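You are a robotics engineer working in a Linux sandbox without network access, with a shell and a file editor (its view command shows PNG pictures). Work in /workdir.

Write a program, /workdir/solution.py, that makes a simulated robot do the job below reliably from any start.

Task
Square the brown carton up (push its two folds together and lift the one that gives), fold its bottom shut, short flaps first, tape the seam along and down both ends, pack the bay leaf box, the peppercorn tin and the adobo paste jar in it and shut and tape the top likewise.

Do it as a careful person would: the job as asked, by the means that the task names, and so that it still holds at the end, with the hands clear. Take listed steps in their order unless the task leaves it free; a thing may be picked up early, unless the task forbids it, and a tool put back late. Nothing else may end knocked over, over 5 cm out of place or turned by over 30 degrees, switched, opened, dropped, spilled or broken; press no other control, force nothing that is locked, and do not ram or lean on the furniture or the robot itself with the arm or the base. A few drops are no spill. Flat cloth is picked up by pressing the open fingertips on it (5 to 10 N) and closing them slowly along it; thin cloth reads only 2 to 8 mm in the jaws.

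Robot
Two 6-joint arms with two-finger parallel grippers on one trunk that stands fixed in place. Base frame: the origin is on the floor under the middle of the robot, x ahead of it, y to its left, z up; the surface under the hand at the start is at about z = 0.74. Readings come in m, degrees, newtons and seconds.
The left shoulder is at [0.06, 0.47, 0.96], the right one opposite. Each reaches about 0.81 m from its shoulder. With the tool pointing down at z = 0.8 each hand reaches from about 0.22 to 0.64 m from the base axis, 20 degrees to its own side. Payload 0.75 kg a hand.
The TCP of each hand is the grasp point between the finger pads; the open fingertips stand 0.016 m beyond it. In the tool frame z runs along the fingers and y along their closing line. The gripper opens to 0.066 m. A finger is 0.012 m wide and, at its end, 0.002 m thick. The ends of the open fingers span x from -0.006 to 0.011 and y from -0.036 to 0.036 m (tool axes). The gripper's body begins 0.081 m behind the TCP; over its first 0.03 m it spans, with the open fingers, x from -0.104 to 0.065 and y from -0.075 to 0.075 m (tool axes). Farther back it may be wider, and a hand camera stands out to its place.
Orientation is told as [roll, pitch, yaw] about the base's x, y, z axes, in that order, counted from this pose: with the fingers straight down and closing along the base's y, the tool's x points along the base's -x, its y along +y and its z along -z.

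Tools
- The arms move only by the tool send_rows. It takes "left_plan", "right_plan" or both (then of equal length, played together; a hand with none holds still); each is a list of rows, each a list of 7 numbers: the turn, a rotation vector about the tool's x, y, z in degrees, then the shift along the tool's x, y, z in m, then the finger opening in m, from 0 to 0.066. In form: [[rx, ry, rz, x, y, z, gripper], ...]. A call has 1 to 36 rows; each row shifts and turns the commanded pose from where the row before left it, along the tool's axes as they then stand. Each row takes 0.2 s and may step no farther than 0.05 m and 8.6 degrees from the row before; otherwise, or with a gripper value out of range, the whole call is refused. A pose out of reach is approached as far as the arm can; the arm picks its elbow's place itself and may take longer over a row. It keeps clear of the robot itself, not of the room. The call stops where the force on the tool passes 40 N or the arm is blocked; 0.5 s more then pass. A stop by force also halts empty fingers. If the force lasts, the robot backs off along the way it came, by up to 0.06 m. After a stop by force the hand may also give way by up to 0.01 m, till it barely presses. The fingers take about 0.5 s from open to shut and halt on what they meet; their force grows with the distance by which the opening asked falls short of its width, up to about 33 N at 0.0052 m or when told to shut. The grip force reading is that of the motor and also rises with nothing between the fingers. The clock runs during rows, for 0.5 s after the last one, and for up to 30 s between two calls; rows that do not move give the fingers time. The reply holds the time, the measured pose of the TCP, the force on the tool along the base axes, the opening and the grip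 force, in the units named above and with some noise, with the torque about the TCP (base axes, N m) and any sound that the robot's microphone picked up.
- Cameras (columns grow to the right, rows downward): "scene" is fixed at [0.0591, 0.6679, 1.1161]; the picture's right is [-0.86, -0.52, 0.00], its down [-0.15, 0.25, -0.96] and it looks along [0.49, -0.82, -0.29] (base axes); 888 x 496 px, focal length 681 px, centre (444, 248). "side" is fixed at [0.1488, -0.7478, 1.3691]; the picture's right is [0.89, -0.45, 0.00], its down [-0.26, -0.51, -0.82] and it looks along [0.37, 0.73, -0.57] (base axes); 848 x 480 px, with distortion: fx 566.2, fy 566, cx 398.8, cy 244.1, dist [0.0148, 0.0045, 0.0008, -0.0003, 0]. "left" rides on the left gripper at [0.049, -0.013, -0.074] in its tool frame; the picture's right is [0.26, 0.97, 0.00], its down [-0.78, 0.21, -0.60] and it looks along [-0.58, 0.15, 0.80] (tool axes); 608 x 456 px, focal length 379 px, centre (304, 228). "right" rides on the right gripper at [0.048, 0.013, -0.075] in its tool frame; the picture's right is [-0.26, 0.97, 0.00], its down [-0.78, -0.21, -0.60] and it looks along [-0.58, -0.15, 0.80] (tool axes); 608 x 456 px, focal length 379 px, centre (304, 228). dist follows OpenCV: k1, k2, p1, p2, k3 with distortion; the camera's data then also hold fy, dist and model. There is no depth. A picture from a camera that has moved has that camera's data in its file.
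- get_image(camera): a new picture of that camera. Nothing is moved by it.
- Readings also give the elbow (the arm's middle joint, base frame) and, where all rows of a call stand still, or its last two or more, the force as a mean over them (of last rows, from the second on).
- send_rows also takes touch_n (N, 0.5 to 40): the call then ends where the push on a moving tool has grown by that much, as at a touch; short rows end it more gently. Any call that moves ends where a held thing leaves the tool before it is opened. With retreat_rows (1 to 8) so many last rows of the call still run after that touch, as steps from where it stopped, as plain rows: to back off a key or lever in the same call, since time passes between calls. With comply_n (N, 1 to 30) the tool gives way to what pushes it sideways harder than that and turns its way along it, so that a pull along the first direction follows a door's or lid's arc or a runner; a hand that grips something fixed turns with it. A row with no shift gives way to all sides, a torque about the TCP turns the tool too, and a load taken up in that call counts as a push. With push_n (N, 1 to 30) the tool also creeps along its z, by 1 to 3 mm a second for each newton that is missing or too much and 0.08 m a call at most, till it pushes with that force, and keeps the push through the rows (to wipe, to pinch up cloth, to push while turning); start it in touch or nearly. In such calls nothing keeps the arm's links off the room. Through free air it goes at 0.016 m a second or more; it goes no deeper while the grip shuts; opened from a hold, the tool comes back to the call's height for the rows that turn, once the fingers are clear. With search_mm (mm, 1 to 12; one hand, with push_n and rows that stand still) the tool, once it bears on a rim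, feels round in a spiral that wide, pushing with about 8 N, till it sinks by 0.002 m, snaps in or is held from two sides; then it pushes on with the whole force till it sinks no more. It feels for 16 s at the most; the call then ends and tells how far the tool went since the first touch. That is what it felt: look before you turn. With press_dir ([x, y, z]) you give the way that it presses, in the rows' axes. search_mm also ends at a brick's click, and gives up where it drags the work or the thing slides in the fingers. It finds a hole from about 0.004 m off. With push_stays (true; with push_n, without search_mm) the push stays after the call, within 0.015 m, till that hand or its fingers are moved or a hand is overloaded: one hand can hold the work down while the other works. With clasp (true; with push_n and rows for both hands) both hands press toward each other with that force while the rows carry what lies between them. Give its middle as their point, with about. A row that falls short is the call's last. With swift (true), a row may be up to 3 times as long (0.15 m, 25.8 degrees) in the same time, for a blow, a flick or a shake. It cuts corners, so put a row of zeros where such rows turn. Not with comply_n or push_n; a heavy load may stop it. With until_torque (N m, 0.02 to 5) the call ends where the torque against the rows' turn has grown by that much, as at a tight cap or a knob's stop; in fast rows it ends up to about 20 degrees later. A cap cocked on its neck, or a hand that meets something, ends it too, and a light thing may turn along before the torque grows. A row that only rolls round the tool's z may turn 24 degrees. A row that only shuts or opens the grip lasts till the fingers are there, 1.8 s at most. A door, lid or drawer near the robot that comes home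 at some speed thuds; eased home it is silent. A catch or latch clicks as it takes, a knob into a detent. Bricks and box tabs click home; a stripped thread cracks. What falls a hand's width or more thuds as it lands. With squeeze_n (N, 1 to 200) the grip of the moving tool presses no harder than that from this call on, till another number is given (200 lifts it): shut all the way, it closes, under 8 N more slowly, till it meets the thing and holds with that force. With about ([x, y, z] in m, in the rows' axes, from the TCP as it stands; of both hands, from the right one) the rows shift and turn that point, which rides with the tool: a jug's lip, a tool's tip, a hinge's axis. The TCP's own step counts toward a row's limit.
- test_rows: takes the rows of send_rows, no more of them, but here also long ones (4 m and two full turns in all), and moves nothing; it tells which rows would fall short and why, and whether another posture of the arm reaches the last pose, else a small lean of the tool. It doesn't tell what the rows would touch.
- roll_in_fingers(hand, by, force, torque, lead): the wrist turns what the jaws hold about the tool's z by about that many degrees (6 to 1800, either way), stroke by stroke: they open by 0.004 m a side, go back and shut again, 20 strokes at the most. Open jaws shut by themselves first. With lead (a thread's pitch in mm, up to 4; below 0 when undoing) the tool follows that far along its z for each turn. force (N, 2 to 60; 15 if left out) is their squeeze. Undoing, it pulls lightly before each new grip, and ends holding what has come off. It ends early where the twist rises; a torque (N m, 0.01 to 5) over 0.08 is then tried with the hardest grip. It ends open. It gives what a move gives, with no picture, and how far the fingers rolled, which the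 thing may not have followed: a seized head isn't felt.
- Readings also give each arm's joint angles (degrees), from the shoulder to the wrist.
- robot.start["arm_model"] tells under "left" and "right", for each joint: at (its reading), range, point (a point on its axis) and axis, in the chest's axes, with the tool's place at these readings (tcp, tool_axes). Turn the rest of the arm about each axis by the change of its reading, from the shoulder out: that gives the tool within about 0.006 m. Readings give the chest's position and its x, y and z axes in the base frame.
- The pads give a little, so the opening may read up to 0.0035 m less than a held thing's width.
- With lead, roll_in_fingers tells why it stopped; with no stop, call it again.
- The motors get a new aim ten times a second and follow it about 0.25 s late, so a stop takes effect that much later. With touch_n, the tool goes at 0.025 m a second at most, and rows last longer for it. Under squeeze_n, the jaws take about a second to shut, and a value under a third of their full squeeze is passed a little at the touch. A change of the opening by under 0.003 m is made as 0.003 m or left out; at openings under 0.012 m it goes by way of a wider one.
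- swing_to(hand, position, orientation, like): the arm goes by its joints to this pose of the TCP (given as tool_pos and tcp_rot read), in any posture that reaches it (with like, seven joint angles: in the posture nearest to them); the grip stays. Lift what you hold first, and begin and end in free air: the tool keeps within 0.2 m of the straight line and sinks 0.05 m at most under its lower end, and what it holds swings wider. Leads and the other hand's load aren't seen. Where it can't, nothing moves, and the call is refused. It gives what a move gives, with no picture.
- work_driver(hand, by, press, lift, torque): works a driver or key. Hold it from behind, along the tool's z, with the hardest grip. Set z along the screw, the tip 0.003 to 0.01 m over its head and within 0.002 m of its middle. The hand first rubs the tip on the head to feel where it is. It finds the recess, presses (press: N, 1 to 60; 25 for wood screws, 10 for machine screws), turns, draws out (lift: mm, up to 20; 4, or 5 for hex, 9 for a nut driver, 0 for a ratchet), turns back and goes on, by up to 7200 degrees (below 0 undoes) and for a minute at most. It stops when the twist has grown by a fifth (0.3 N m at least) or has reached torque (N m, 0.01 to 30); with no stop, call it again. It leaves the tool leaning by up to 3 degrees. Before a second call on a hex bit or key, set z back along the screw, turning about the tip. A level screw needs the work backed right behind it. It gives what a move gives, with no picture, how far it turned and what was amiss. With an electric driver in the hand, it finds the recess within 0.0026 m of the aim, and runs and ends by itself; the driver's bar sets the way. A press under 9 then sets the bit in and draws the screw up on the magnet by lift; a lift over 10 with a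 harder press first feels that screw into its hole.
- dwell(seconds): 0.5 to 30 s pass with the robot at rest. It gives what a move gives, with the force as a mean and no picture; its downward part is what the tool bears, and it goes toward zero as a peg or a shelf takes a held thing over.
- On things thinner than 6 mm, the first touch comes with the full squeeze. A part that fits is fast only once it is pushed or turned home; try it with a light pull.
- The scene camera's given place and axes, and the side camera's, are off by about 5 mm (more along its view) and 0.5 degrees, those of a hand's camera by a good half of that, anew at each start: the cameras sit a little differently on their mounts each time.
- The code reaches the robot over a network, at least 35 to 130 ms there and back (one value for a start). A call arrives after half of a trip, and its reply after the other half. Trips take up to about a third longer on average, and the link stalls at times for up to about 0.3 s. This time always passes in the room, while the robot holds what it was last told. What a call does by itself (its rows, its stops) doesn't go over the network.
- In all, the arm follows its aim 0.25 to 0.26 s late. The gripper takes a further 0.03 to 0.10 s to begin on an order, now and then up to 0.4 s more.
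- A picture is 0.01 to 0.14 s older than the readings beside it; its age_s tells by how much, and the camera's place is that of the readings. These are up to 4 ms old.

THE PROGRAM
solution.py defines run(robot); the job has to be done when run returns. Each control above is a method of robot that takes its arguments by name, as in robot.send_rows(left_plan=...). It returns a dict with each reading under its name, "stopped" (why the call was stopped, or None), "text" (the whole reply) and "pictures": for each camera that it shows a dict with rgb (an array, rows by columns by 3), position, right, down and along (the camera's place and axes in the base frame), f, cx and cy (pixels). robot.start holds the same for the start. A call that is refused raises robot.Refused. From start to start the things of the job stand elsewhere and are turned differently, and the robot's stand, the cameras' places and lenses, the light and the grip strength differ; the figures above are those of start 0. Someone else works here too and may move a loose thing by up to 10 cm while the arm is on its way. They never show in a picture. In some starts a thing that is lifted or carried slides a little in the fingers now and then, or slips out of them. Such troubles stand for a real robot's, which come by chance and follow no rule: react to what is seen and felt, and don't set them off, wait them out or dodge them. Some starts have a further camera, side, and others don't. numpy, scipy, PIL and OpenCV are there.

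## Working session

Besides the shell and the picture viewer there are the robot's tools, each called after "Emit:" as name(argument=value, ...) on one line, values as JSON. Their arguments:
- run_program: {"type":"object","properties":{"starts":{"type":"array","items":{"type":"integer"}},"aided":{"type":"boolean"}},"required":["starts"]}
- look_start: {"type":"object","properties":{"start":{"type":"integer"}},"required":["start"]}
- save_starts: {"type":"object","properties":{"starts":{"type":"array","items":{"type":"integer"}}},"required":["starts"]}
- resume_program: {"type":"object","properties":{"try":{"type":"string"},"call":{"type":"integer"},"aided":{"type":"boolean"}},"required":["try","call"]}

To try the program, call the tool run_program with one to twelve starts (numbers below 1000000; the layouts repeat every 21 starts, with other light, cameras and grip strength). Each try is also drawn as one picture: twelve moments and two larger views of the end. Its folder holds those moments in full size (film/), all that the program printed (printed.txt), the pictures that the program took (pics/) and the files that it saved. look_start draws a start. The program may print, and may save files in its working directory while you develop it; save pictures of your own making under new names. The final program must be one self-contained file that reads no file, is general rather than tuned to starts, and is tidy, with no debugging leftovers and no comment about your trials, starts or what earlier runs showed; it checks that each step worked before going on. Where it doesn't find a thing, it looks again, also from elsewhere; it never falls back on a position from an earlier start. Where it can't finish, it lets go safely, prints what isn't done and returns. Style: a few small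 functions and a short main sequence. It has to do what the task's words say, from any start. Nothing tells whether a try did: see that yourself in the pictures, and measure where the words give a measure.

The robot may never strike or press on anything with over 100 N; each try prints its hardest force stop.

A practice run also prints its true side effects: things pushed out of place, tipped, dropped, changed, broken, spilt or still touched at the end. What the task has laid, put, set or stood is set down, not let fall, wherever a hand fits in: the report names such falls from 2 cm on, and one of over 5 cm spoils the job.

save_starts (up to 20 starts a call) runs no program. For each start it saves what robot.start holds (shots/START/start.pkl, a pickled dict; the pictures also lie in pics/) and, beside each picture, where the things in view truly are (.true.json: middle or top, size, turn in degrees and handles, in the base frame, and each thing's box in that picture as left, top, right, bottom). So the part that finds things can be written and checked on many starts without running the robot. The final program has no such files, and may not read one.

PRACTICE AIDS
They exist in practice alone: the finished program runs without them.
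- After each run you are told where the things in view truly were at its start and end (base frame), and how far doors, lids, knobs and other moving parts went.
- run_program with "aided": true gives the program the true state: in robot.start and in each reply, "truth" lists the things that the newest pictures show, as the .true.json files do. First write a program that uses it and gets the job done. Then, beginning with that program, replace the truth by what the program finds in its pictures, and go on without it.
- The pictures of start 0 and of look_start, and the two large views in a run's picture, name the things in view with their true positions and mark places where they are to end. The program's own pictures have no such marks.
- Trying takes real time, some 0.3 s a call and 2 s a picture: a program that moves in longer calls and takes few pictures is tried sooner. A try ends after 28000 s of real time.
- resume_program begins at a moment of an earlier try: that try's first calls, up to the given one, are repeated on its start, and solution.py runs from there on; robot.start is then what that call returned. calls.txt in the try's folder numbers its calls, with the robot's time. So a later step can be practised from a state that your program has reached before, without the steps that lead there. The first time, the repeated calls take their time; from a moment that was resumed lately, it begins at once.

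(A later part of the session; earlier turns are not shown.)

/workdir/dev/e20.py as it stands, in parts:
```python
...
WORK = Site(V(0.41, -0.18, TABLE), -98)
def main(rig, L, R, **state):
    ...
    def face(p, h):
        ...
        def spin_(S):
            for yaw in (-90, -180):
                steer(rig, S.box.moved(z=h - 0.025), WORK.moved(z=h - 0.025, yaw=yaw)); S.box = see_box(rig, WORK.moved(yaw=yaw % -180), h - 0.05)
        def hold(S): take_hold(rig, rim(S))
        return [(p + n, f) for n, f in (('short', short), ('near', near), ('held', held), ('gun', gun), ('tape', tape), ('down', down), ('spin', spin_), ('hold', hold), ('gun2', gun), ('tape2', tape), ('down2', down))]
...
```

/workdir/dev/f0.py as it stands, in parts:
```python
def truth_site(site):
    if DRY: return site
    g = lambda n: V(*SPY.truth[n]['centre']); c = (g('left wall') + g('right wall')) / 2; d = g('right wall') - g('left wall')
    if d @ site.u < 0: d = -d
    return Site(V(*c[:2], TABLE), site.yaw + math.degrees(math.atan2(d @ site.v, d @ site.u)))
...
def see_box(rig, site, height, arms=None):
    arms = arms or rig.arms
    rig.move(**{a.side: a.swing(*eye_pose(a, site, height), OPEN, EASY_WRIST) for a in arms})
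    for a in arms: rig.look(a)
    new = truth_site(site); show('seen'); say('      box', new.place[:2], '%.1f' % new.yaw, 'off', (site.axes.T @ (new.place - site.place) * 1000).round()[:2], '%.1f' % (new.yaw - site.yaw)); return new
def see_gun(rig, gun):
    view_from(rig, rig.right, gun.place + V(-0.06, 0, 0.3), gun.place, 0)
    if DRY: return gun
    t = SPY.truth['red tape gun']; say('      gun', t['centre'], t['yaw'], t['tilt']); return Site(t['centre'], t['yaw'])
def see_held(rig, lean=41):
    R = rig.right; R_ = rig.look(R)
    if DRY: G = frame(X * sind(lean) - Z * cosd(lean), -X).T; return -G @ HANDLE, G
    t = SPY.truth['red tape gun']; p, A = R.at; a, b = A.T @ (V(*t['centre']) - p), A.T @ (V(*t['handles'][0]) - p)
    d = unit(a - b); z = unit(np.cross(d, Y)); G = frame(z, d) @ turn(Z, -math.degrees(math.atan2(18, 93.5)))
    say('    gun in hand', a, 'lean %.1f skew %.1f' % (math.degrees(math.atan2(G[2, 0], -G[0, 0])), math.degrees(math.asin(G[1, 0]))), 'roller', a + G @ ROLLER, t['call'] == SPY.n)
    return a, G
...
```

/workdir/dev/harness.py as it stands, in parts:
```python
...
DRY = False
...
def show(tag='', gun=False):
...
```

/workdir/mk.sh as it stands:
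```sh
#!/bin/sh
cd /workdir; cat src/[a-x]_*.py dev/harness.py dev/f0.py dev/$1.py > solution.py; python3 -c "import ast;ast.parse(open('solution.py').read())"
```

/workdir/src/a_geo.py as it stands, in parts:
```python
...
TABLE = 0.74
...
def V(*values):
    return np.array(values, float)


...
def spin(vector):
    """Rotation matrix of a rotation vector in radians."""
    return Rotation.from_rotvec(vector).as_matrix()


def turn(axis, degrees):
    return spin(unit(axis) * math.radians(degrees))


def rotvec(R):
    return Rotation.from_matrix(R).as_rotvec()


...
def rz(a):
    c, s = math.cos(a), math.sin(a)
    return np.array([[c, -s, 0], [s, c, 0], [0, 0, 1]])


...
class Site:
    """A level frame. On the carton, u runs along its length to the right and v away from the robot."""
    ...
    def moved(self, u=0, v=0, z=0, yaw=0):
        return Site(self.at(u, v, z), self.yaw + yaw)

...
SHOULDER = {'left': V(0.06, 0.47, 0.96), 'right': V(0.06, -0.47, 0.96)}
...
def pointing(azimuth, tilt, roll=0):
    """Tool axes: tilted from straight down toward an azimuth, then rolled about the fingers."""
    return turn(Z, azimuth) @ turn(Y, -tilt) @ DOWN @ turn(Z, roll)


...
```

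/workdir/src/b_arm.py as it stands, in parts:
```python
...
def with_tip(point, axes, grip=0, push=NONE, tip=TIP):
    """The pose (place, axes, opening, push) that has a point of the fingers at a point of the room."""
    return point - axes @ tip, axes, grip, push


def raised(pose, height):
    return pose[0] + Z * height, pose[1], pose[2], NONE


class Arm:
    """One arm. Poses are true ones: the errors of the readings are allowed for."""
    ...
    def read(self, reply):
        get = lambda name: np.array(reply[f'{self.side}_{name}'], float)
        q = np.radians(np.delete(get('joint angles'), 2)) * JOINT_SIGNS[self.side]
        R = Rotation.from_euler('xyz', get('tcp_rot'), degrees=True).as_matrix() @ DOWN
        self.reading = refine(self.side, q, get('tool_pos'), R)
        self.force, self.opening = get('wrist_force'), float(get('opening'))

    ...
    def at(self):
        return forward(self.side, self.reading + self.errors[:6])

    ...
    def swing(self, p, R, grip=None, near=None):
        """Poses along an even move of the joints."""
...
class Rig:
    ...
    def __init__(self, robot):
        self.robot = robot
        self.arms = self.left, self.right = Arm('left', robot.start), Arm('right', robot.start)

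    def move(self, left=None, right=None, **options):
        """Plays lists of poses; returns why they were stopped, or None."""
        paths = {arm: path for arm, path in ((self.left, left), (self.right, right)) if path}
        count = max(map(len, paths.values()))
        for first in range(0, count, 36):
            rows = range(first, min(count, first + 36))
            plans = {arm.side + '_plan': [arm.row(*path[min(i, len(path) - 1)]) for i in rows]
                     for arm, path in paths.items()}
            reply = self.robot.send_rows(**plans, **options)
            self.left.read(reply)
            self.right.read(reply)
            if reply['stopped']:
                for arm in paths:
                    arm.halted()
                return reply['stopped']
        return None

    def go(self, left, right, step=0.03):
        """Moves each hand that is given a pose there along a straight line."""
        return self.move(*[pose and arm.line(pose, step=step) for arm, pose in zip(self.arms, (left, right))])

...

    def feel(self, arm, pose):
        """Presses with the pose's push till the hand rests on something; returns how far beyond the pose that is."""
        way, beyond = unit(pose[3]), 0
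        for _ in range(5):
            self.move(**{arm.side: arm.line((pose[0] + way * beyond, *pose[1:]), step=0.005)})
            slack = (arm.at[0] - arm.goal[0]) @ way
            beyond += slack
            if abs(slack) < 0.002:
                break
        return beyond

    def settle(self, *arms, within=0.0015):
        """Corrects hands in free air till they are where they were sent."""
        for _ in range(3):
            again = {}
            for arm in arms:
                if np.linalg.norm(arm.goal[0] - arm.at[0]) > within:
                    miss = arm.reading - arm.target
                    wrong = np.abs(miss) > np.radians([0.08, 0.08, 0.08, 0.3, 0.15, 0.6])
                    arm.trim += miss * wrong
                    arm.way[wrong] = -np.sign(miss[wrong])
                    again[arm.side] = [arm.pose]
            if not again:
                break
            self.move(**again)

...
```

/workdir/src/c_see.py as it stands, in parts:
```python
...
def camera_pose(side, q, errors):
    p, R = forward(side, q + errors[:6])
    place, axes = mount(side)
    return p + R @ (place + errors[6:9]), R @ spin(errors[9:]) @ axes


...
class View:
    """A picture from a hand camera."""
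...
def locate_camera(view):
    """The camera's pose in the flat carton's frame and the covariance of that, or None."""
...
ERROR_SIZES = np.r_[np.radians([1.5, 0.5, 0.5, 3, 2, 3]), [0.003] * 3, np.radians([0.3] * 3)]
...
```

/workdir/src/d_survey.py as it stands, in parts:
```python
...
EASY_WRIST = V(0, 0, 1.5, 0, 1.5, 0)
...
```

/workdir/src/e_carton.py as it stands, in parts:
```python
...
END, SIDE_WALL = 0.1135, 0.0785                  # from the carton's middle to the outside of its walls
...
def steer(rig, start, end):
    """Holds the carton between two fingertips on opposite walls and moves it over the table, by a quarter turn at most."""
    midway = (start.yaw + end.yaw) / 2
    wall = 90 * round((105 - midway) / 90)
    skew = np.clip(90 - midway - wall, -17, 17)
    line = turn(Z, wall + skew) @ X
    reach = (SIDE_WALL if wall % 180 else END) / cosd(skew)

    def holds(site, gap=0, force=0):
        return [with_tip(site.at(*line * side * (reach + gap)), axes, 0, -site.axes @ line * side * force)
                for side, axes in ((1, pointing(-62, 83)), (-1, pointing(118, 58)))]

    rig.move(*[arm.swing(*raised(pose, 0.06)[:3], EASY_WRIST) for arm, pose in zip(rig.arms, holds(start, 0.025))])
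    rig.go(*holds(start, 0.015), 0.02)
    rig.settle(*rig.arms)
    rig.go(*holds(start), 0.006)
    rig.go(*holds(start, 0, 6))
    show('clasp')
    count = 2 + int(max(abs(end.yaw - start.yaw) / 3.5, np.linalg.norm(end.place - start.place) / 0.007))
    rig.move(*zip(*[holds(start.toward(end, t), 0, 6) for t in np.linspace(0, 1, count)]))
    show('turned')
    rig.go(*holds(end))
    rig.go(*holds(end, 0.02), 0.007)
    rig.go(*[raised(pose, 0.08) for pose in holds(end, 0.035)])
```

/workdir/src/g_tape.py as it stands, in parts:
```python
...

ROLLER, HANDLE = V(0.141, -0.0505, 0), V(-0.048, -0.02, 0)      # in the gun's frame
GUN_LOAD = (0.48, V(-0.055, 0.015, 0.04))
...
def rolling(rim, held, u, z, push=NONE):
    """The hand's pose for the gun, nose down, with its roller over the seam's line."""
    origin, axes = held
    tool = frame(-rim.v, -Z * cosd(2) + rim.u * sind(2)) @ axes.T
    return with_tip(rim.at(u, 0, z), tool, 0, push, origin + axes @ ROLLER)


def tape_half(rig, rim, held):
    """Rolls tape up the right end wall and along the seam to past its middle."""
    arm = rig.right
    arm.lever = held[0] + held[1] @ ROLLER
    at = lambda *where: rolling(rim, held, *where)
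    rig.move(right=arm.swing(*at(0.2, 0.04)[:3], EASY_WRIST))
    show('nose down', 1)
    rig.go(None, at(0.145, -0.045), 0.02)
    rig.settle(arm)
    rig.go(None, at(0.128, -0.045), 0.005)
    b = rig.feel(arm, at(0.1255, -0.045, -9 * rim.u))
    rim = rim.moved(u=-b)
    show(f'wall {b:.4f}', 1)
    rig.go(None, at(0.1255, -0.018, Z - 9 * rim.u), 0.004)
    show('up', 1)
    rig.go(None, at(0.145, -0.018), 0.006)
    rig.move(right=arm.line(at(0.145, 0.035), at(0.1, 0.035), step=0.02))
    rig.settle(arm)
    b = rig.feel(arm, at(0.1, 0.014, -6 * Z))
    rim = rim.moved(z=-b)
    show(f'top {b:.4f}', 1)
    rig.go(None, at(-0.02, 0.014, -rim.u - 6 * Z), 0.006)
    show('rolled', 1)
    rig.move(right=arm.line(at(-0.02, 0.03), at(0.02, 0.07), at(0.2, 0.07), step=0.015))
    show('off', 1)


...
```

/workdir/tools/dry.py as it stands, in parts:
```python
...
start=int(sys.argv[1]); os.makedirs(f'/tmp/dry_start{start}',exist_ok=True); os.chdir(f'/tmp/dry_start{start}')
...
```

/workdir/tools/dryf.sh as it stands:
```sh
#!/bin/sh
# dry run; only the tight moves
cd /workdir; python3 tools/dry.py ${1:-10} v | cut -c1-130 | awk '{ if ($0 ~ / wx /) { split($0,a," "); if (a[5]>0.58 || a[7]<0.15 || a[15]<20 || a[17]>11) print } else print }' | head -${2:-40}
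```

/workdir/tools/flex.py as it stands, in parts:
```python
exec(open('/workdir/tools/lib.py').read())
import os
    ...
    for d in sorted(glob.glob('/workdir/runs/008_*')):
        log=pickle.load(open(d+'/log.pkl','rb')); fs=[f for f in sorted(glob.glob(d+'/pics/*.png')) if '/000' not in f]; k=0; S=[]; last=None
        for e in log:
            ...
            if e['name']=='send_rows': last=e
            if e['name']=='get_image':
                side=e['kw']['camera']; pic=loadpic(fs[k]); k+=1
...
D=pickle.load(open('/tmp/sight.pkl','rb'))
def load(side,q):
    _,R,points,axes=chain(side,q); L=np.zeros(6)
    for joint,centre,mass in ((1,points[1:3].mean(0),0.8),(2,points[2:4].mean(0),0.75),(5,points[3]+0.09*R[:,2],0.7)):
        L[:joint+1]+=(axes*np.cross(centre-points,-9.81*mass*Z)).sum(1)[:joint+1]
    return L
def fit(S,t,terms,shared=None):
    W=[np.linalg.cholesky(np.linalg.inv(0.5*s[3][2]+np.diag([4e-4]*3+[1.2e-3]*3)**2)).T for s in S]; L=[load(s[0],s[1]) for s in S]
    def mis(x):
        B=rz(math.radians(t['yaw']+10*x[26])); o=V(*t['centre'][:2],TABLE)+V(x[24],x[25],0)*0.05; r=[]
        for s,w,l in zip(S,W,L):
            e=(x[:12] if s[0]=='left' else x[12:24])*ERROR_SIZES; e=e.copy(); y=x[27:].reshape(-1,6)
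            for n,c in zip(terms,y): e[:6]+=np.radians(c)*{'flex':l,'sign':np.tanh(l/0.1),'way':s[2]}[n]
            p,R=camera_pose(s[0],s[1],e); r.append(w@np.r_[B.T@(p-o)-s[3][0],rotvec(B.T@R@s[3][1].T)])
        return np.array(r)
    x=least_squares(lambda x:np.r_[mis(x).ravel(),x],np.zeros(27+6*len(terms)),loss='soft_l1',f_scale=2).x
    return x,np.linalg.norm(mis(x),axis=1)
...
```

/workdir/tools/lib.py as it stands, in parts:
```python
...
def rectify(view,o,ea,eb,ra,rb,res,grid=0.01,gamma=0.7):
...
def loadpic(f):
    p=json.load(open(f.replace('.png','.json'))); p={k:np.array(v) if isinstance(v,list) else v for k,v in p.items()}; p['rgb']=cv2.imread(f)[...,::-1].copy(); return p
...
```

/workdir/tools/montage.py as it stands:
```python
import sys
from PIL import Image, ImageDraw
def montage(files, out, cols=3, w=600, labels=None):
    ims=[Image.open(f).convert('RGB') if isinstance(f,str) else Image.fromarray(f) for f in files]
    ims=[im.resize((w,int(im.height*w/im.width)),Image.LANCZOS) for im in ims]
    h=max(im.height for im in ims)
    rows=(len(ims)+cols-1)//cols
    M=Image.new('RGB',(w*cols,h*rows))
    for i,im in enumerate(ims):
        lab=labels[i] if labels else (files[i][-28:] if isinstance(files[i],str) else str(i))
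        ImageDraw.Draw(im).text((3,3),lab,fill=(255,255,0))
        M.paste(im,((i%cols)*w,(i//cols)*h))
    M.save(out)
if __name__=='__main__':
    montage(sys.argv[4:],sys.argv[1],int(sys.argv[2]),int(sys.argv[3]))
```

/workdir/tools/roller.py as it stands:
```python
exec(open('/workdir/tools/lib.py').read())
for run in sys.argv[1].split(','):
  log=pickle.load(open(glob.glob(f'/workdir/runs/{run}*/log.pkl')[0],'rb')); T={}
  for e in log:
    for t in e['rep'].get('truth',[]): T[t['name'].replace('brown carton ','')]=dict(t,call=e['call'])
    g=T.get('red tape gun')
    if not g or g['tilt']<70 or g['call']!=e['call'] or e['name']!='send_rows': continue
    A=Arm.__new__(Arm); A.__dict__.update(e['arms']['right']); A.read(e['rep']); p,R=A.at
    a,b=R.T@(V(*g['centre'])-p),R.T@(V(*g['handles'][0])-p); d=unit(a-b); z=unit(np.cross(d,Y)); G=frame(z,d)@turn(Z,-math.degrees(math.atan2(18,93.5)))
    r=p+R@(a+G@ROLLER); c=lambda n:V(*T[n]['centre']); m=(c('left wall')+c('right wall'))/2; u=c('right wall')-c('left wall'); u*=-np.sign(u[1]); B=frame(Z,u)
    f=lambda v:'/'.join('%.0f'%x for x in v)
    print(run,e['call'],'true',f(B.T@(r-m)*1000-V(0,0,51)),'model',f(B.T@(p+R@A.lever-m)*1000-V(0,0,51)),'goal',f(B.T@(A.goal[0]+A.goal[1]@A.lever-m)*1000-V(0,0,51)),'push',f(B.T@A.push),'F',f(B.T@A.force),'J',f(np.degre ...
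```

```bash
cd /workdir; cat > tools/flex2.py <<'E'
exec(open('/workdir/tools/lib.py').read())
src=open('/workdir/tools/flex.py').read(); exec(src[src.index('def load('):src.index('def fit(')])
log=pickle.load(open('runs/057_start10/log.pkl','rb')); print(np.degrees(log[0+8]['arms']['right']['reading']).round(), np.degrees(log[8]['arms']['right']['errors'][:6]).round(2))
D={}
for d in sorted(glob.glob('/workdir/runs/060_*')):
    log=pickle.load(open(d+'/log.pkl','rb')); fs=[f for f in sorted(glob.glob(d+'/pics/*.png')) if '/000' not in f]; k=0; S=[]
    for e in log:
        if e['name']=='get_image':
            side=e['kw']['camera']; pic=loadpic(fs[k]); k+=1
            A=Arm.__new__(Arm); A.__dict__.update(e['arms'][side]); v=View(A,pic); s=locate_camera(v)
            if s: S.append((side,v.q,A.way.copy(),s,k))
    D[d]=S; print(d,k,len(S))
pickle.dump(D,open('/tmp/sight2.pkl','wb'))
E
python3 tools/flex2.py; cat runs/060_start10/log.txt | grep -v "^right\|^left"
```

```text
[  42.  -21.  122.  -51.   57. -108.] [-0.37 -0.23  0.4   2.4  -1.72  0.68]
/workdir/runs/060_start10 35 30
/workdir/runs/060_start29 35 21
cal done 25
    call 42 right hand out of reach, approached as far as the arm can: row 11 (row 11: the arm can't take that pose from this posture; short by 0.003 m and 2.0 degrees)
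    call 47 right hand out of reach, approached as far as the arm can: row 6 (row 6: joint 6 at its end (1 is at the shoulder); short by 0.004 m and 3.0 degrees)
    call 48 right hand out of reach, approached as far as the arm can: row 1 (row 1: joint 6 at its end (1 is at the shoulder); short by 0.007 m and 4.0 degrees)
    call 52 right hand out of reach, approached as far as the arm can: row 32 (row 32: joint 6 at its end (1 is at the shoulder); short by 0.006 m and 6.0 degrees)
    call 53 right hand out of reach, approached as far as the arm can: row 1 (row 1: joint 6 at its end (1 is at the shoulder); short by 0.006 m and 5.0 degrees)
    call 62 right hand out of reach, approached as far as the arm can: row 27 (row 27: joint 4 at its end (1 is at the shoulder); short by 0.004 m and 4.0 degrees)
    call 63 right hand out of reach, approached as far as the arm can: row 1 (row 1: joint 4 at its end (1 is at the shoulder); short by 0.009 m and 5.0 degrees)
    call 64 right hand out of reach, approached as far as the arm can: row 1 (row 1: joint 4 at its end (1 is at the shoulder); short by 0.012 m and 1.0 degrees)
    call 68 right hand out of reach, approached as far as the arm can: row 4 (row 4: joint 6 at its end (1 is at the shoulder); short by 0.002 m and 5.0 degrees)
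    call 69 right hand out of reach, approached as far as the arm can: row 1 (row 1: joint 6 at its end (1 is at the shoulder); short by 0.012 m and 1.0 degrees)
    call 72 right hand out of reach, approached as far as the arm can: row 4 (row 4: joint 6 at its end (1 is at the shoulder); short by 0.01 m and 4.0 degrees)
    call 76 right hand out of reach, approached as far as the arm can: row 23 (row 23: joint 2, 5 at its end (1 is at the shoulder); short by 0.006 m and 2.0 degrees)
    call 77 right hand out of reach, approached as far as the arm can: row 1 (row 1: joint 2, 5 at its end (1 is at the shoulder); short by 0.007 m and 1.0 degrees)
    call 80 right hand out of reach, approached as far as the arm can: row 9 (row 9: joint 6 at its end (1 is at the shoulder); short by 0.025 m and 7.0 degrees)
```

```bash
cd /workdir; cat > tools/flex3.py <<'E'
exec(open('/workdir/tools/lib.py').read())
src=open('/workdir/tools/flex.py').read(); exec(src[src.index('def load('):src.index('def fit(')])
D=pickle.load(open('/tmp/sight2.pkl','rb')); TR={'10':(0.423,-0.038,-91),'29':(0.445,-0.145,-90)}
def fit(S,t,terms,use):
    W=[np.linalg.cholesky(np.linalg.inv(0.5*s[3][2]+np.diag([4e-4]*3+[1.2e-3]*3)**2)).T for s in S]; L=[load(s[0],s[1]) for s in S]
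    def raw(x):
        B=rz(math.radians(t[2]+10*x[26])); o=V(*t[:2],TABLE)+V(x[24],x[25],0)*0.05; r=[]
        for s,l in zip(S,L):
            e=(x[:12] if s[0]=='left' else x[12:24])*ERROR_SIZES; y=x[27:].reshape(2,-1,6)[int(s[0]=='right')]; base=np.zeros(6)
            for n,c in zip(terms,y):
                if n=='base': base=c*V(.004,.004,.004,.008,.008,.008)
                else: e[:6]+=np.radians(c)*{'flex':l,'sign':np.tanh(l/0.1),'way':s[2],'gain':s[1]-V(0,0,1.5,0,1.2,0),'sin':np.sin(s[1]),'cos':np.cos(s[1])}[n]
            p,R=camera_pose(s[0],s[1],e); Q=spin(base[3:]); p=SHOULDER[s[0]]+Q@(p-SHOULDER[s[0]])+base[:3]; R=Q@R
            r.append(np.r_[B.T@(p-o)-s[3][0],rotvec(B.T@R@s[3][1].T)])
        return np.array(r)
    mis=lambda x:np.array([w@r for w,r in zip(W,raw(x))])
    x=least_squares(lambda x:np.r_[mis(x)[use].ravel(),x],np.zeros(27+12*len(terms)),loss='soft_l1',f_scale=2).x
    return x,np.linalg.norm(mis(x),axis=1),raw(x)
for d,S in D.items():
    t=TR[d.split('start')[1]]; first=np.array([s[4]<=11 for s in S])
    x,m,r=fit(S,t,[],first); print(d, (x[24:26]*50).round(1), x[26]*10)
    for s,mm,rr in zip(S,m,r):
        if s[4]>11: print(s[0][0],np.degrees(s[1]).round().astype(int),'%.0f'%mm,(rr[:3]*1000).round().astype(int),np.degrees(rr[3:]).round(1))
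    for terms in ([],['flex'],['sign'],['gain'],['base'],['sin','cos']):
        x,m,r=fit(S,t,terms,first|True); print(terms,'med %.1f'%np.median(m),(x[24:26]*50).round(1),x[27:].round(1))
E
python3 tools/flex3.py
```

```text
/workdir/runs/060_start10 [0.3 4.6] 0.7981432741978183
r [ 41 -11 126  11  20 156] 2 [-1  1  0] [-0.1 -0.2 -0. ]
r [ 41 -11 127  11  19 156] 2 [-1  0  0] [-0.1 -0.2  0. ]
r [ 53  -2 116 -13  29 160] 7 [ 4 -4  0] [0.4 0.6 0.4]
r [ 38 -18 140  74  14  77] 3 [-2  1  1] [-0.2 -0.2 -0.1]
r [ 44  -4 141  30 -41 176] 3 [-1  1 -5] [ 0.2  0.2 -0. ]
r [ 54   9 131  40 -41 161] 2 [ 0  0 -2] [ 0.1  0.1 -0. ]
r [   7   70   31 -114 -104  156] 6 [-4  0 -2] [ 0.6 -0.1 -0. ]
l [ -65   13  102    4   11 -140] 5 [-1  2  1] [-0.2  0.   0.3]
l [-45  -7 134  47 -20 131] 10 [ 1 -6  2] [ 0.4  0.7 -0.1]
l [-43  -2 123 -25   8 154] 9 [ 1 -3 -1] [0.2 0.6 0.4]
l [-45  -7 134  46 -20 132] 11 [ 2 -5  2] [ 0.   0.7 -0.3]
l [-53   9 109 -62   9 -98] 9 [ 2 -5  1] [0.4 0.4 0.4]
l [-69  17  96  56  30 103] 9 [ 2 -7  1] [0.8 0.4 0.4]
l [-39   9 108 -74  31 -78] 5 [ 1 -5  1] [0.6 0.1 0.2]
l [-72  27  71  42  60  95] 2 [ 2 -7 -2] [0.9 0.2 0.2]
l [-25  17 109 -86  55 -55] 3 [ 0 -4  0] [0.5 0.  0.2]
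l [ -65   13  103    9   11 -146] 5 [0 2 1] [-0.2  0.1  0.3]
l [-71  24  68  36  70  84] 2 [1 1 0] [-0.2  0.1  0.1]
l [-33  39  54 -42  93  -6] 3 [ 1 -3  0] [0.5 0.1 0.1]
[] med 3.0 [-0.7  4.9] []
['flex'] med 3.2 [-0.8  5. ] [-0.   0.  -0.1 -0.3 -0.1 -0.   0.   0.   0.  -0.4 -0.3  0. ]
['sign'] med 3.1 [-0.2  4.6] [ 0.  -0.2  0.4 -0.1 -0.  -0.   0.  -0.3  0.4 -0.1 -0.1  0. ]
['gain'] med 3.0 [-2.1  5.7] [ 0.3 -0.  -0.3 -0.1 -0.1 -0.   0.1  0.3  0.1 -0.   0.1  0. ]
['base'] med 2.4 [-0.4  3.8] [ 0.1  0.6  0.5 -1.  -0.1  0.3 -0.1 -0.6 -0.   0.5 -0.4 -0. ]
['sin', 'cos'] med 2.7 [-2.4  6. ] [ 0.4  0.   1.3 -0.  -0.3 -0.   0.5 -1.1  0.  -0.2 -0.6 -0.   0.1  0.3 -0.2 -0.1  0.1 -0.  -0.1 -0.2 -0.1 -0.3  0.  -0.1]
/workdir/runs/060_start29 [-1.7  1.8] 0.15006587614684383
r [ 36 -14 128  12  26 126] 8 [ 5 -3 -1] [0.  0.3 0.4]
r [ 23 -27 145  54  19  96] 7 [-2  2  0] [-0.6 -0.4 -0. ]
r [  27  -24  136  -15   30 -121] 5 [2 3 1] [-0.6 -0.1  0.2]
r [ 23 -27 144  54  20  95] 7 [-2  2  0] [-0.6 -0.4 -0. ]
r [  -4  -23  142 -119  -38  -60] 4 [ 1  1 -1] [-0.1 -0.  -0.1]
l [-55   3 109 122  -3  51] 6 [ 2 -1  3] [0.1 0.5 0.3]
l [-55   3 109 133  -3  39] 6 [ 2 -2  3] [0.1 0.5 0.4]
l [-50   3 131 112  -3  45] 9 [-2 -2  9] [-0.2  1.   0.7]
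l [-58  10 126 175  49  -4] 5 [ 3  0 -1] [0.1 0.1 0.3]
l [-40  17  65 -21  75  49] 4 [ 2  2 -3] [-0.1 -0.1 -0.2]
[] med 4.1 [-1.2  1.8] []
['flex'] med 4.1 [-1.7  2.8] [ 0.   0.   0.   0.1  0.  -0.  -0.   0.  -0.1 -0.2 -0.3  0. ]
['sign'] med 4.2 [-1.6  1.7] [-0.  -0.3  0.3  0.1  0.  -0.   0.  -0.3  0.3  0.  -0.1  0. ]
['gain'] med 4.0 [-1.9  2.3] [-0.1  0.1 -0.2  0.  -0.1 -0.1 -0.   0.3  0.1  0.   0.1  0. ]
['base'] med 3.6 [-0.   2.8] [ 0.   0.5  0.1 -0.1  0.7  0.2 -0.  -0.5  0.3  0.9 -0.4 -0.2]
['sin', 'cos'] med 3.9 [-2.4  2.1] [ 0.1 -0.1  0.2 -0.1  0.2  0.  -0.4 -0.4  0.2 -0.1  0.6  0.3  0.2  0.5  0.2 -0.1  0.3  0.1  0.2  0.6 -0.3  0.1  0.  -0. ]
```

```bash
cd /workdir; python3 - <<'E'
import pickle
log=pickle.load(open('runs/057_start10/log.pkl','rb'))
for e in log:
    if e['call'] in (184,185): print({k:(v if k in('heard','stopped') else '') for k,v in e['rep'].items()})
E
cat > /tmp/t.py <<'E'
exec(open('/workdir/tools/lib.py').read())
log=pickle.load(open('runs/057_start10/log.pkl','rb')); e=[e for e in log if e['name']=='get_image'][1]
A=Arm.__new__(Arm); A.__dict__.update(e['arms']['left']); v=View(A,loadpic('runs/057_start10/pics/250_left.png'))
s=Site(V(0.4135,-0.190,0.919),-98.7); cv2.imwrite('view/a.png',rectify(v,s.place,s.u,s.v,(-.14,.14),(-.1,.1),0.0003)[...,::-1])
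E
python3 /tmp/t.py
```

```text
{'stopped': None, 'text': '', 't': '', 'left_tool_pos': '', 'left_tcp_rot': '', 'left_wrist_force': '', 'left_moment': '', 'left_opening': '', 'left_gripper_force': '', 'left_joint angles': '', 'left_elbow': '', 'right_tool_pos': '', 'right_tcp_rot': '', 'right_wrist_force': '', 'right_moment': '', 'right_opening': '', 'right_gripper_force': '', 'right_joint angles': '', 'right_elbow': '', "right joints allow a turn about the tool's z of": '', 'chest position': '', 'chest axes': '', 'truth': '', 'pictures': ''}
{'stopped': None, 'text': '', 't': '', 'left_tool_pos': '', 'left_tcp_rot': '', 'left_wrist_force': '', 'left_moment': '', 'left_opening': '', 'left_gripper_force': '', 'left_joint angles': '', 'left_elbow': '', 'right_tool_pos': '', 'right_tcp_rot': '', 'right_wrist_force': '', 'right_moment': '', 'right_opening': '', 'right_gripper_force': '', 'right_joint angles': '', 'right_elbow': '', "right joints allow a turn about the tool's z of": '', 'chest position': '', 'chest axes': '', 'heard': 'rip', 'truth': '', 'pictures': ''}
```

View /workdir/view/a.png

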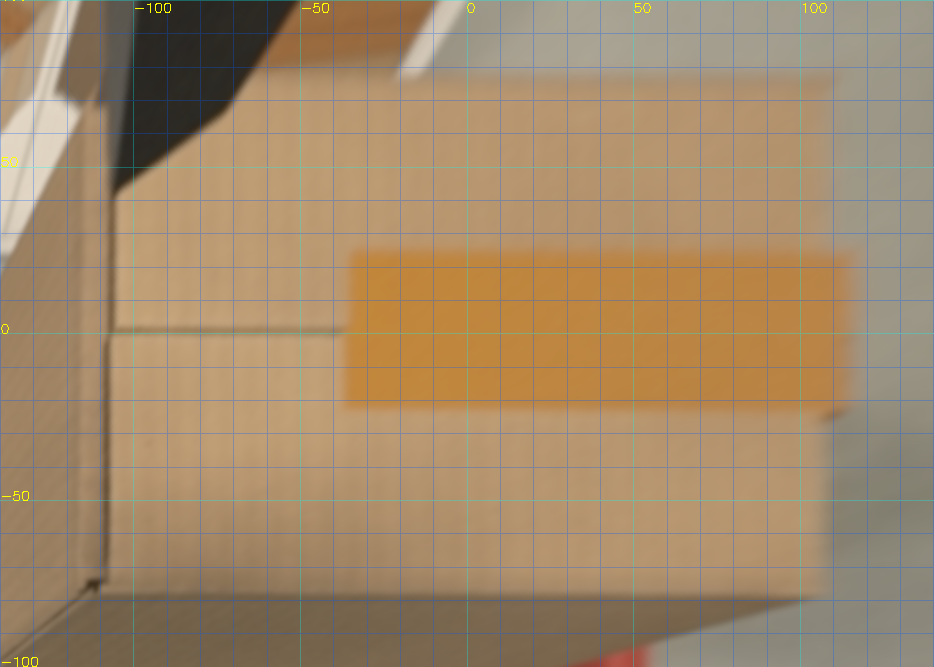

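```bash
cd /workdir; python3 - <<'E'
import re
s=open('src/b_arm.py').read()
s=s[:s.index("    def feel(")]+s[s.index("    def settle("):]
s=s.replace("""            self.right.read(reply)
            if reply['stopped']""","""            self.right.read(reply)
            self.heard = reply.get('heard', '')
            if reply['stopped']""")
s=s.replace("""Arm('right', robot.start)
""","""Arm('right', robot.start)
        self.heard = ''
""")
open('src/b_arm.py','w').write(s)
s=open('src/g_tape.py').read()
a=s.index("    rig.go(None, at(0.128, -0.045), 0.005)"); b=s.index("    rig.go(None, at(-0.02, 0.014")
s=s[:a]+'''    rig.go(None, at(0.131, -0.045), 0.005)
    for u in np.arange(0.128, 0.095, -0.004):
        rig.go(None, at(u, -0.045, -9 * rim.u), 0.005)
        if 'rip' in rig.heard or roller()[0] > u - 0.002:
            break
    felt = roller()[0]
    show(f'wall {u:.3f} {felt:.4f}', 1)
    rig.go(None, at(u, -0.018, Z - 9 * rim.u), 0.004)
    show('up', 1)
    rim = rim.moved(u=felt - 0.1225)
    rig.go(None, at(0.145, -0.018), 0.006)
    rig.move(right=arm.line(at(0.145, 0.035), at(0.097, 0.035), step=0.02))
    rig.settle(arm)
    rig.move(right=arm.line(at(0.097, 0.017), at(0.097, 0.015, -6 * Z), step=0.005))
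    show(f'top {roller()}', 1)
'''+s[b:]
s=s.replace("at(-0.02, 0.014,","at(-0.02, 0.015,")
s=s.replace("""    at = lambda *where: rolling(rim, held, *where)
""","""    at = lambda *where: rolling(rim, held, *where)
    roller = lambda: (arm.at[0] + arm.at[1] @ arm.lever - rim.place) @ rim.axes
""")
open('src/g_tape.py','w').write(s)
s=open('src/e_carton.py').read()
a=s.index("    midway = (start.yaw"); b=s.index("    rig.move(*[arm.swing(*raised(pose, 0.06)[:3], EASY_WRIST) for arm, pose in zip(rig.arms, holds")
s=s[:a]+'''    wall = 90 * round((105 - (start.yaw + end.yaw) / 2) / 90)
    reach = SIDE_WALL if wall % 180 else END

    def holds(site, gap=0, force=0):
        line, veer = turn(Z, site.yaw + wall) @ X, 0.3 * (site.yaw + wall - 90)
        return [with_tip(site.place + line * side * (reach + gap), axes, 0, -line * side * force)
                for side, axes in ((1, pointing(veer - 76, 83)), (-1, pointing(veer + 103, 62)))]

'''+s[b:]
s=s.replace("holds(start, 0, 6)","holds(start, 0, 8)").replace("t), 0, 6) for t","t), 0, 8) for t")
open('src/e_carton.py','w').write(s)
s=open('dev/f0.py').read()
s=s.replace("""def truth_site(site):""","""def shifted(p): return turn(Z, 0.8) @ (V(*p) - V(0.423, -0.038, 0)) + V(0.423, -0.0335, 0)
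def truth_site(site):""").replace("g = lambda n: V(*SPY.truth[n]['centre'])","g = lambda n: shifted(SPY.truth[n]['centre'])").replace("return Site(t['centre'], t['yaw'])","return Site(shifted(t['centre']), t['yaw'] + 0.8)")
s=s.replace("    if DRY: G = frame","    if True: G = frame")
open('dev/f0.py','w').write(s)
E
sed -i 's/V(-0.048, -0.02, 0)/V(-0.048, -0.017, 0)/' src/g_tape.py
./mk.sh e20; tools/dryf.sh 10
```

```text
208 710 l span 0.516 wx 0.18 wz 0.98 74>82 0>-46 62>-35 15>37 min|j5| 3 jump 7
208 710 r span 0.588 wx 0.36 wz 1.06 116>40 29>58 80>111 -107>-108 min|j5| 80 jump 7
209 305 r span 0.583 wx 0.62 wz 1.00 40>50 58>55 111>104 -108>-117 min|j5| 104 jump 3
216 1030 l span 0.503 wx 0.27 wz 1.01 92>79 54>0 -42>61 -42>15 min|j5| 1 jump 7
10   File "solution.py", line 710, in steer   File "solution.py", line 269, in swing   File "solution.py", line 219, in solve     
```

Emit:
resume_program(try="057_start10", call=208, aided=true)

```text
start 10: the program ran to its end; ended at 389 s after 13 calls; force stops 0; side effects: none; picture: runs/061_start10/film.png
truly, at the start (base frame, m): brown carton middle [0.423, -0.038, 0.742], turned -91.0 degrees; bay leaf box middle [0.579, 0.196, 0.762], turned -166.0 degrees; brown carton inside top [0.379, -0.037, 0.818], turned -91.0 degrees; peppercorn tin middle [0.565, 0.275, 0.764], turned -170.0 degrees; adobo paste jar middle [0.55, 0.353, 0.764], turned -170.0 degrees; pink tray middle [0.565, 0.275, 0.747], turned -170.0 degrees; brown carton left bottom flap middle [0.339, -0.001, 0.748], turned to 0.0 degrees (shut 90.0, open 0.0); brown carton front bottom flap middle [0.335, -0.036, 0.742], turned to 0.0 degrees (shut 90.0, open 0.0); brown carton left wall middle [0.424, -0.003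, 0.748], turned to 2.0 degrees (shut 90.0, open 0.0); brown carton back bottom flap middle [0.332, -0.186, 0.751], turned to 0.0 degrees (shut 90.0, open 0.0); brown carton right bottom flap middle [0.335, -0.221, 0.744], turned to -0.0 degrees (shut 90.0, open 0.0); brown carton back wall middle [0.421, -0.188, 0.751], turned to 178.0 degrees (shut 90.0, open 0.0); brown carton left top flap middle [0.509, -0.004, 0.748], turned to 0.0 degrees (shut 90.0, open 0.0); brown carton right wall middle [0.42, -0.223, 0.744], turned to 2.0 degrees (shut 90.0, open 0.0); brown carton front top flap middle [0.512, -0.039, 0.742], turned to 0.0 degrees (shut 90.0, open 0.0); brown carton back top flap middle [0.51, -0.189, 0.751], turned to 0.0 degrees (shut 90.0, open 0.0)
truly, at the end (base frame, m): brown carton middle [0.424, -0.109, 0.866], turned 174.0 degrees; bay leaf box middle [0.579, 0.196, 0.762], turned -166.0 degrees; brown carton inside top [0.416, -0.185, 0.911], turned 174.0 degrees; peppercorn tin middle [0.565, 0.275, 0.764], turned -170.0 degrees; adobo paste jar middle [0.55, 0.353, 0.764], turned -170.0 degrees; brown carton right bottom flap middle [0.342, -0.178, 0.913], turned to 90.0 degrees (shut 90.0, open 0.0); brown carton front bottom flap middle [0.42, -0.147, 0.917], turned to 90.3 degrees (shut 90.0, open 0.0); brown carton right wall middle [0.304, -0.174, 0.866], turned to 89.4 degrees (shut 90.0, open 0.0); brown carton back bottom flap middle [0.411, -0.224, 0.917], turned to 90.2 degrees (shut 90.0, open 0.0); brown carton back wall middle [0.407, -0.262, 0.866], turned to 90.6 degrees (shut 90.0, open 0.0); brown carton left bottom flap middle [0.489, -0.193, 0.913], turned to 90.0 degrees (shut 90.0, open 0.0); red tape gun middle [0.451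, -0.468, 0.769], turned -9.0 degrees; brown carton front top flap middle [0.424, -0.11, 0.778], turned to 0.9 degrees (shut 90.0, open 0.0); brown carton right top flap middle [0.304, -0.174, 0.782], turned to -0.0 degrees (shut 90.0, open 0.0); brown carton back top flap middle [0.407, -0.261, 0.778], turned to 0.7 degrees (shut 90.0, open 0.0); brown carton left wall middle [0.527, -0.197, 0.866], turned to 89.4 degrees (shut 90.0, open 0.0)
truly, parts that move: brown carton left bottom flap turns from 90 (shut) to 0 (open) degrees: 0 at the start, 0 to 90 on the way, 90 at the end; brown carton front bottom flap turns from 90 (shut) to 0 (open) degrees: 0 at the start, 0 to 90.3 on the way, 90.3 at the end; brown carton left wall turns from 90 (shut) to 0 (open) degrees: 2 at the start, 2 to 89.4 on the way, 89.4 at the end; brown carton back bottom flap turns from 90 (shut) to 0 (open) degrees: 0 at the start, 0 to 90.2 on the way, 90.2 at the end; brown carton right bottom flap turns from 90 (shut) to 0 (open) degrees: -0 at the start, -0 to 90 on the way, 90 at the end; brown carton back wall turns from 90 (shut) to 0 (open) degrees: 178 at the start, 90.6 to 178 on the way, 90.6 at the end; brown carton left top flap turns from 90 (shut) to 0 (open) degrees: 0 at the start, 0 to 0 on the way, 0 at the end; brown carton right wall turns from 90 (shut) to 0 (open) degrees: 2 at the start, 2 to 89.4 on the way, 89.4 at the end
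```

```bash
cd /workdir; ./lg start 135 | grep -v "gun in\|heard"; python3 tools/roller.py 061 | cut -c1-90
```

```text
runs/061_start10
[214] clasp t=375 l:e-3/-2/-1 F-11/13/4 r:e2/-3/-2 F13/-1/1 w 89.4 b 90/90/90/90 t 0/-0/1/1 335/-184/866 -99/90
[215] turned t=381 l:e-2/-2/1 F-6/15/4 r:e5/-4/1 F10/-7/-5 w 89.4 b 90/90/90/90 t 0/-0/1/1 423/-109/869 175/91
[221] seen t=388 l:e-2/-2/1 F1/-2/-5 o66 r:e5/-4/3 F8/-1/2 o66 w 89.4 b 90/90/90/90 t 0/-0/1/1 424/-109/866 174/90
      box [ 0.4176 -0.1811] -185.1 off [-8.  0.] 2.9
  File "solution.py", line 710, in steer   File "solution.py", line 269, in swing   File "solution.py", line 219, in solve     raise Tr
```

```bash
cd /workdir; python3 - <<'E'
import re
s=open('src/e_carton.py').read()
s=s.replace("round((105 - (start","round((90 - (start").replace("0.3 * (site.yaw + wall - 90)","0.45 * (site.yaw + wall - 90)").replace("pointing(veer - 76, 83)","pointing(veer - 78, 83)").replace("pointing(veer + 103, 62)","pointing(veer + 95, 62)")
open('src/e_carton.py','w').write(s)
s=open('dev/e20.py').read()
a=s.index("            for yaw in (-90"); b=s.index("        def hold(S)")
s=s[:a]+'''            for yaw in (-135, -225, WORK.yaw - 180):
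                goal = Site(WORK.place, yaw); steer(rig, S.box.moved(z=h - 0.025), goal.moved(z=h - 0.025)); S.box = see_box(rig, goal, h - 0.05)
            S.box = S.box.moved(yaw=180)
'''+s[b:]
open('dev/e20.py','w').write(s)
E
./mk.sh e20; tools/dryf.sh 10 | grep -v "j5| [0-9] jump [0-9]$"
```

```text
212 717 l span 0.585 wx 0.40 wz 0.92 85>41 54>87 -48>-60 -38>-72 min|j5| 48 jump 7
213 305 l span 0.585 wx 0.52 wz 0.92 41>41 87>87 -60>-60 -72>-72 min|j5| 60 jump 0
   unreachable left [ 0.5019 -0.0748  0.8959] span 0.587
214 305 l span 0.586 wx 0.53 wz 0.92 41>41 87>87 -60>-60 -72>-72 min|j5| 60 jump 1
10   File "solution.py", line 291, in move   File "solution.py", line 233, in row   File "solution.py", line 219, in solve     rai
```

```bash
cd /workdir; sed -i 's/round((90 - (start/round((95 - (start/; s/0.45 \* (site.yaw + wall - 90)/0.3 * (site.yaw + wall - 95)/; s/pointing(veer - 78, 83)/pointing(veer - 70, 83)/; s/pointing(veer + 95, 62)/pointing(veer + 100, 62)/' src/e_carton.py; sed -i 's/(-135, -225,/(-130, -220,/' dev/e20.py; ./mk.sh e20; tools/dryf.sh 10 | grep -v "j5| [0-9] jump [0-9]$"; python3 tools/dry.py 10 v | cut -c1-130 | awk '($1>=208 && $1<=240)' | awk '$5>0.545'
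```

```text
219 710 l span 0.497 wx 0.21 wz 0.98 79>100 0>-22 61>-37 15>16 min|j5| 2 jump 10
230 710 l span 0.495 wx 0.19 wz 0.98 79>108 0>-23 61>-41 15>16 min|j5| 0 jump 10
10 CHECKPOINT t_down2 474 449.8000000000001
```

Emit:
resume_program(try="057_start10", call=208, aided=true)

```text
start 10: the program ran to its end; ended at 515 s after 99 calls; force stops 1, the hardest at 40 N; side effects: none; picture: runs/062_start10/film.png
truly, at the start (base frame, m): brown carton middle [0.423, -0.038, 0.742], turned -91.0 degrees; bay leaf box middle [0.579, 0.196, 0.762], turned -166.0 degrees; brown carton inside top [0.379, -0.037, 0.818], turned -91.0 degrees; peppercorn tin middle [0.565, 0.275, 0.764], turned -170.0 degrees; adobo paste jar middle [0.55, 0.353, 0.764], turned -170.0 degrees; pink tray middle [0.565, 0.275, 0.747], turned -170.0 degrees; brown carton left bottom flap middle [0.339, -0.001, 0.748], turned to 0.0 degrees (shut 90.0, open 0.0); brown carton front bottom flap middle [0.335, -0.036, 0.742], turned to 0.0 degrees (shut 90.0, open 0.0); brown carton left wall middle [0.424, -0.003, 0.748], turned to 2.0 degrees (shut 90.0, open 0.0); brown carton back bottom flap middle [0.332, -0.186, 0.751], turned to 0.0 degrees (shut 90.0, open 0.0); brown carton right bottom flap middle [0.335, -0.221, 0.744], turned to -0.0 degrees (shut 90.0, open 0.0); brown carton back wall middle [0.421, -0.188, 0.751], turned to 178.0 degrees (shut 90.0, open 0.0); brown carton left top flap middle [0.509, -0.004, 0.748], turned to 0.0 degrees (shut 90.0, open 0.0); brown carton right wall middle [0.42, -0.223, 0.744], turned to 2.0 degrees (shut 90.0, open 0.0); brown carton front top flap middle [0.512, -0.039, 0.742], turned to 0.0 degrees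 (shut 90.0, open 0.0); brown carton back top flap middle [0.51, -0.189, 0.751], turned to 0.0 degrees (shut 90.0, open 0.0)
truly, at the end (base frame, m): brown carton middle [0.495, -0.127, 0.866], turned 84.0 degrees; bay leaf box middle [0.579, 0.196, 0.762], turned -166.0 degrees; brown carton inside top [0.418, -0.119, 0.911], turned 84.0 degrees; peppercorn tin middle [0.565, 0.275, 0.764], turned -170.0 degrees; adobo paste jar middle [0.55, 0.353, 0.764], turned -170.0 degrees; red tape gun middle [0.45, -0.467, 0.769], turned -9.0 degrees; brown carton right wall middle [0.43, -0.007, 0.866], turned to 89.4 degrees (shut 90.0, open 0.0); brown carton right bottom flap middle [0.426, -0.045, 0.913], turned to 89.9 degrees (shut 90.0, open 0.0); brown carton right top flap middle [0.43, -0.007, 0.782], turned to -0.0 degrees (shut 90.0, open 0.0); pink tray middle [0.565, 0.275, 0.747], turned -170.0 degrees; brown carton back bottom flap middle [0.38, -0.114, 0.917], turned to 90.2 degrees (shut 90.0, open 0.0); brown carton back wall middle [0.342, -0.11, 0.866], turned to 90.6 degrees (shut 90.0, open 0.0); brown carton front bottom flap middle [0.457, -0.123, 0.917], turned to 90.2 degrees (shut 90.0, open 0.0); brown carton back top flap middle [0.342, -0.11, 0.778], turned to 0.6 degrees (shut 90.0, open 0.0); brown carton front top flap middle [0.494, -0.127, 0.778], turned to 1.2 degrees (shut 90.0, open 0.0); brown carton left wall middle [0.407, -0.23, 0.866], turned to 89.4 degrees (shut 90.0, open 0.0)
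truly, parts that move: brown carton left bottom flap turns from 90 (shut) to 0 (open) degrees: 0 at the start, 0 to 90 on the way, 89.9 at the end; brown carton front bottom flap turns from 90 (shut) to 0 (open) degrees: 0 at the start, 0 to 90.3 on the way, 90.2 at the end; brown carton left wall turns from 90 (shut) to 0 (open) degrees: 2 at the start, 2 to 89.5 on the way, 89.4 at the end; brown carton back bottom flap turns from 90 (shut) to 0 (open) degrees: 0 at the start, 0 to 90.2 on the way, 90.2 at the end; brown carton right bottom flap turns from 90 (shut) to 0 (open) degrees: -0 at the start, -0 to 90 on the way, 89.9 at the end; brown carton back wall turns from 90 (shut) to 0 (open) degrees: 178 at the start, 90.6 to 178 on the way, 90.6 at the end; brown carton left top flap turns from 90 (shut) to 0 (open) degrees: 0 at the start, 0 to 0 on the way, 0 at the end; brown carton right wall turns from 90 (shut) to 0 (open) degrees: 2 at the start, 2 to 89.4 on the way, 89.4 at the end
```

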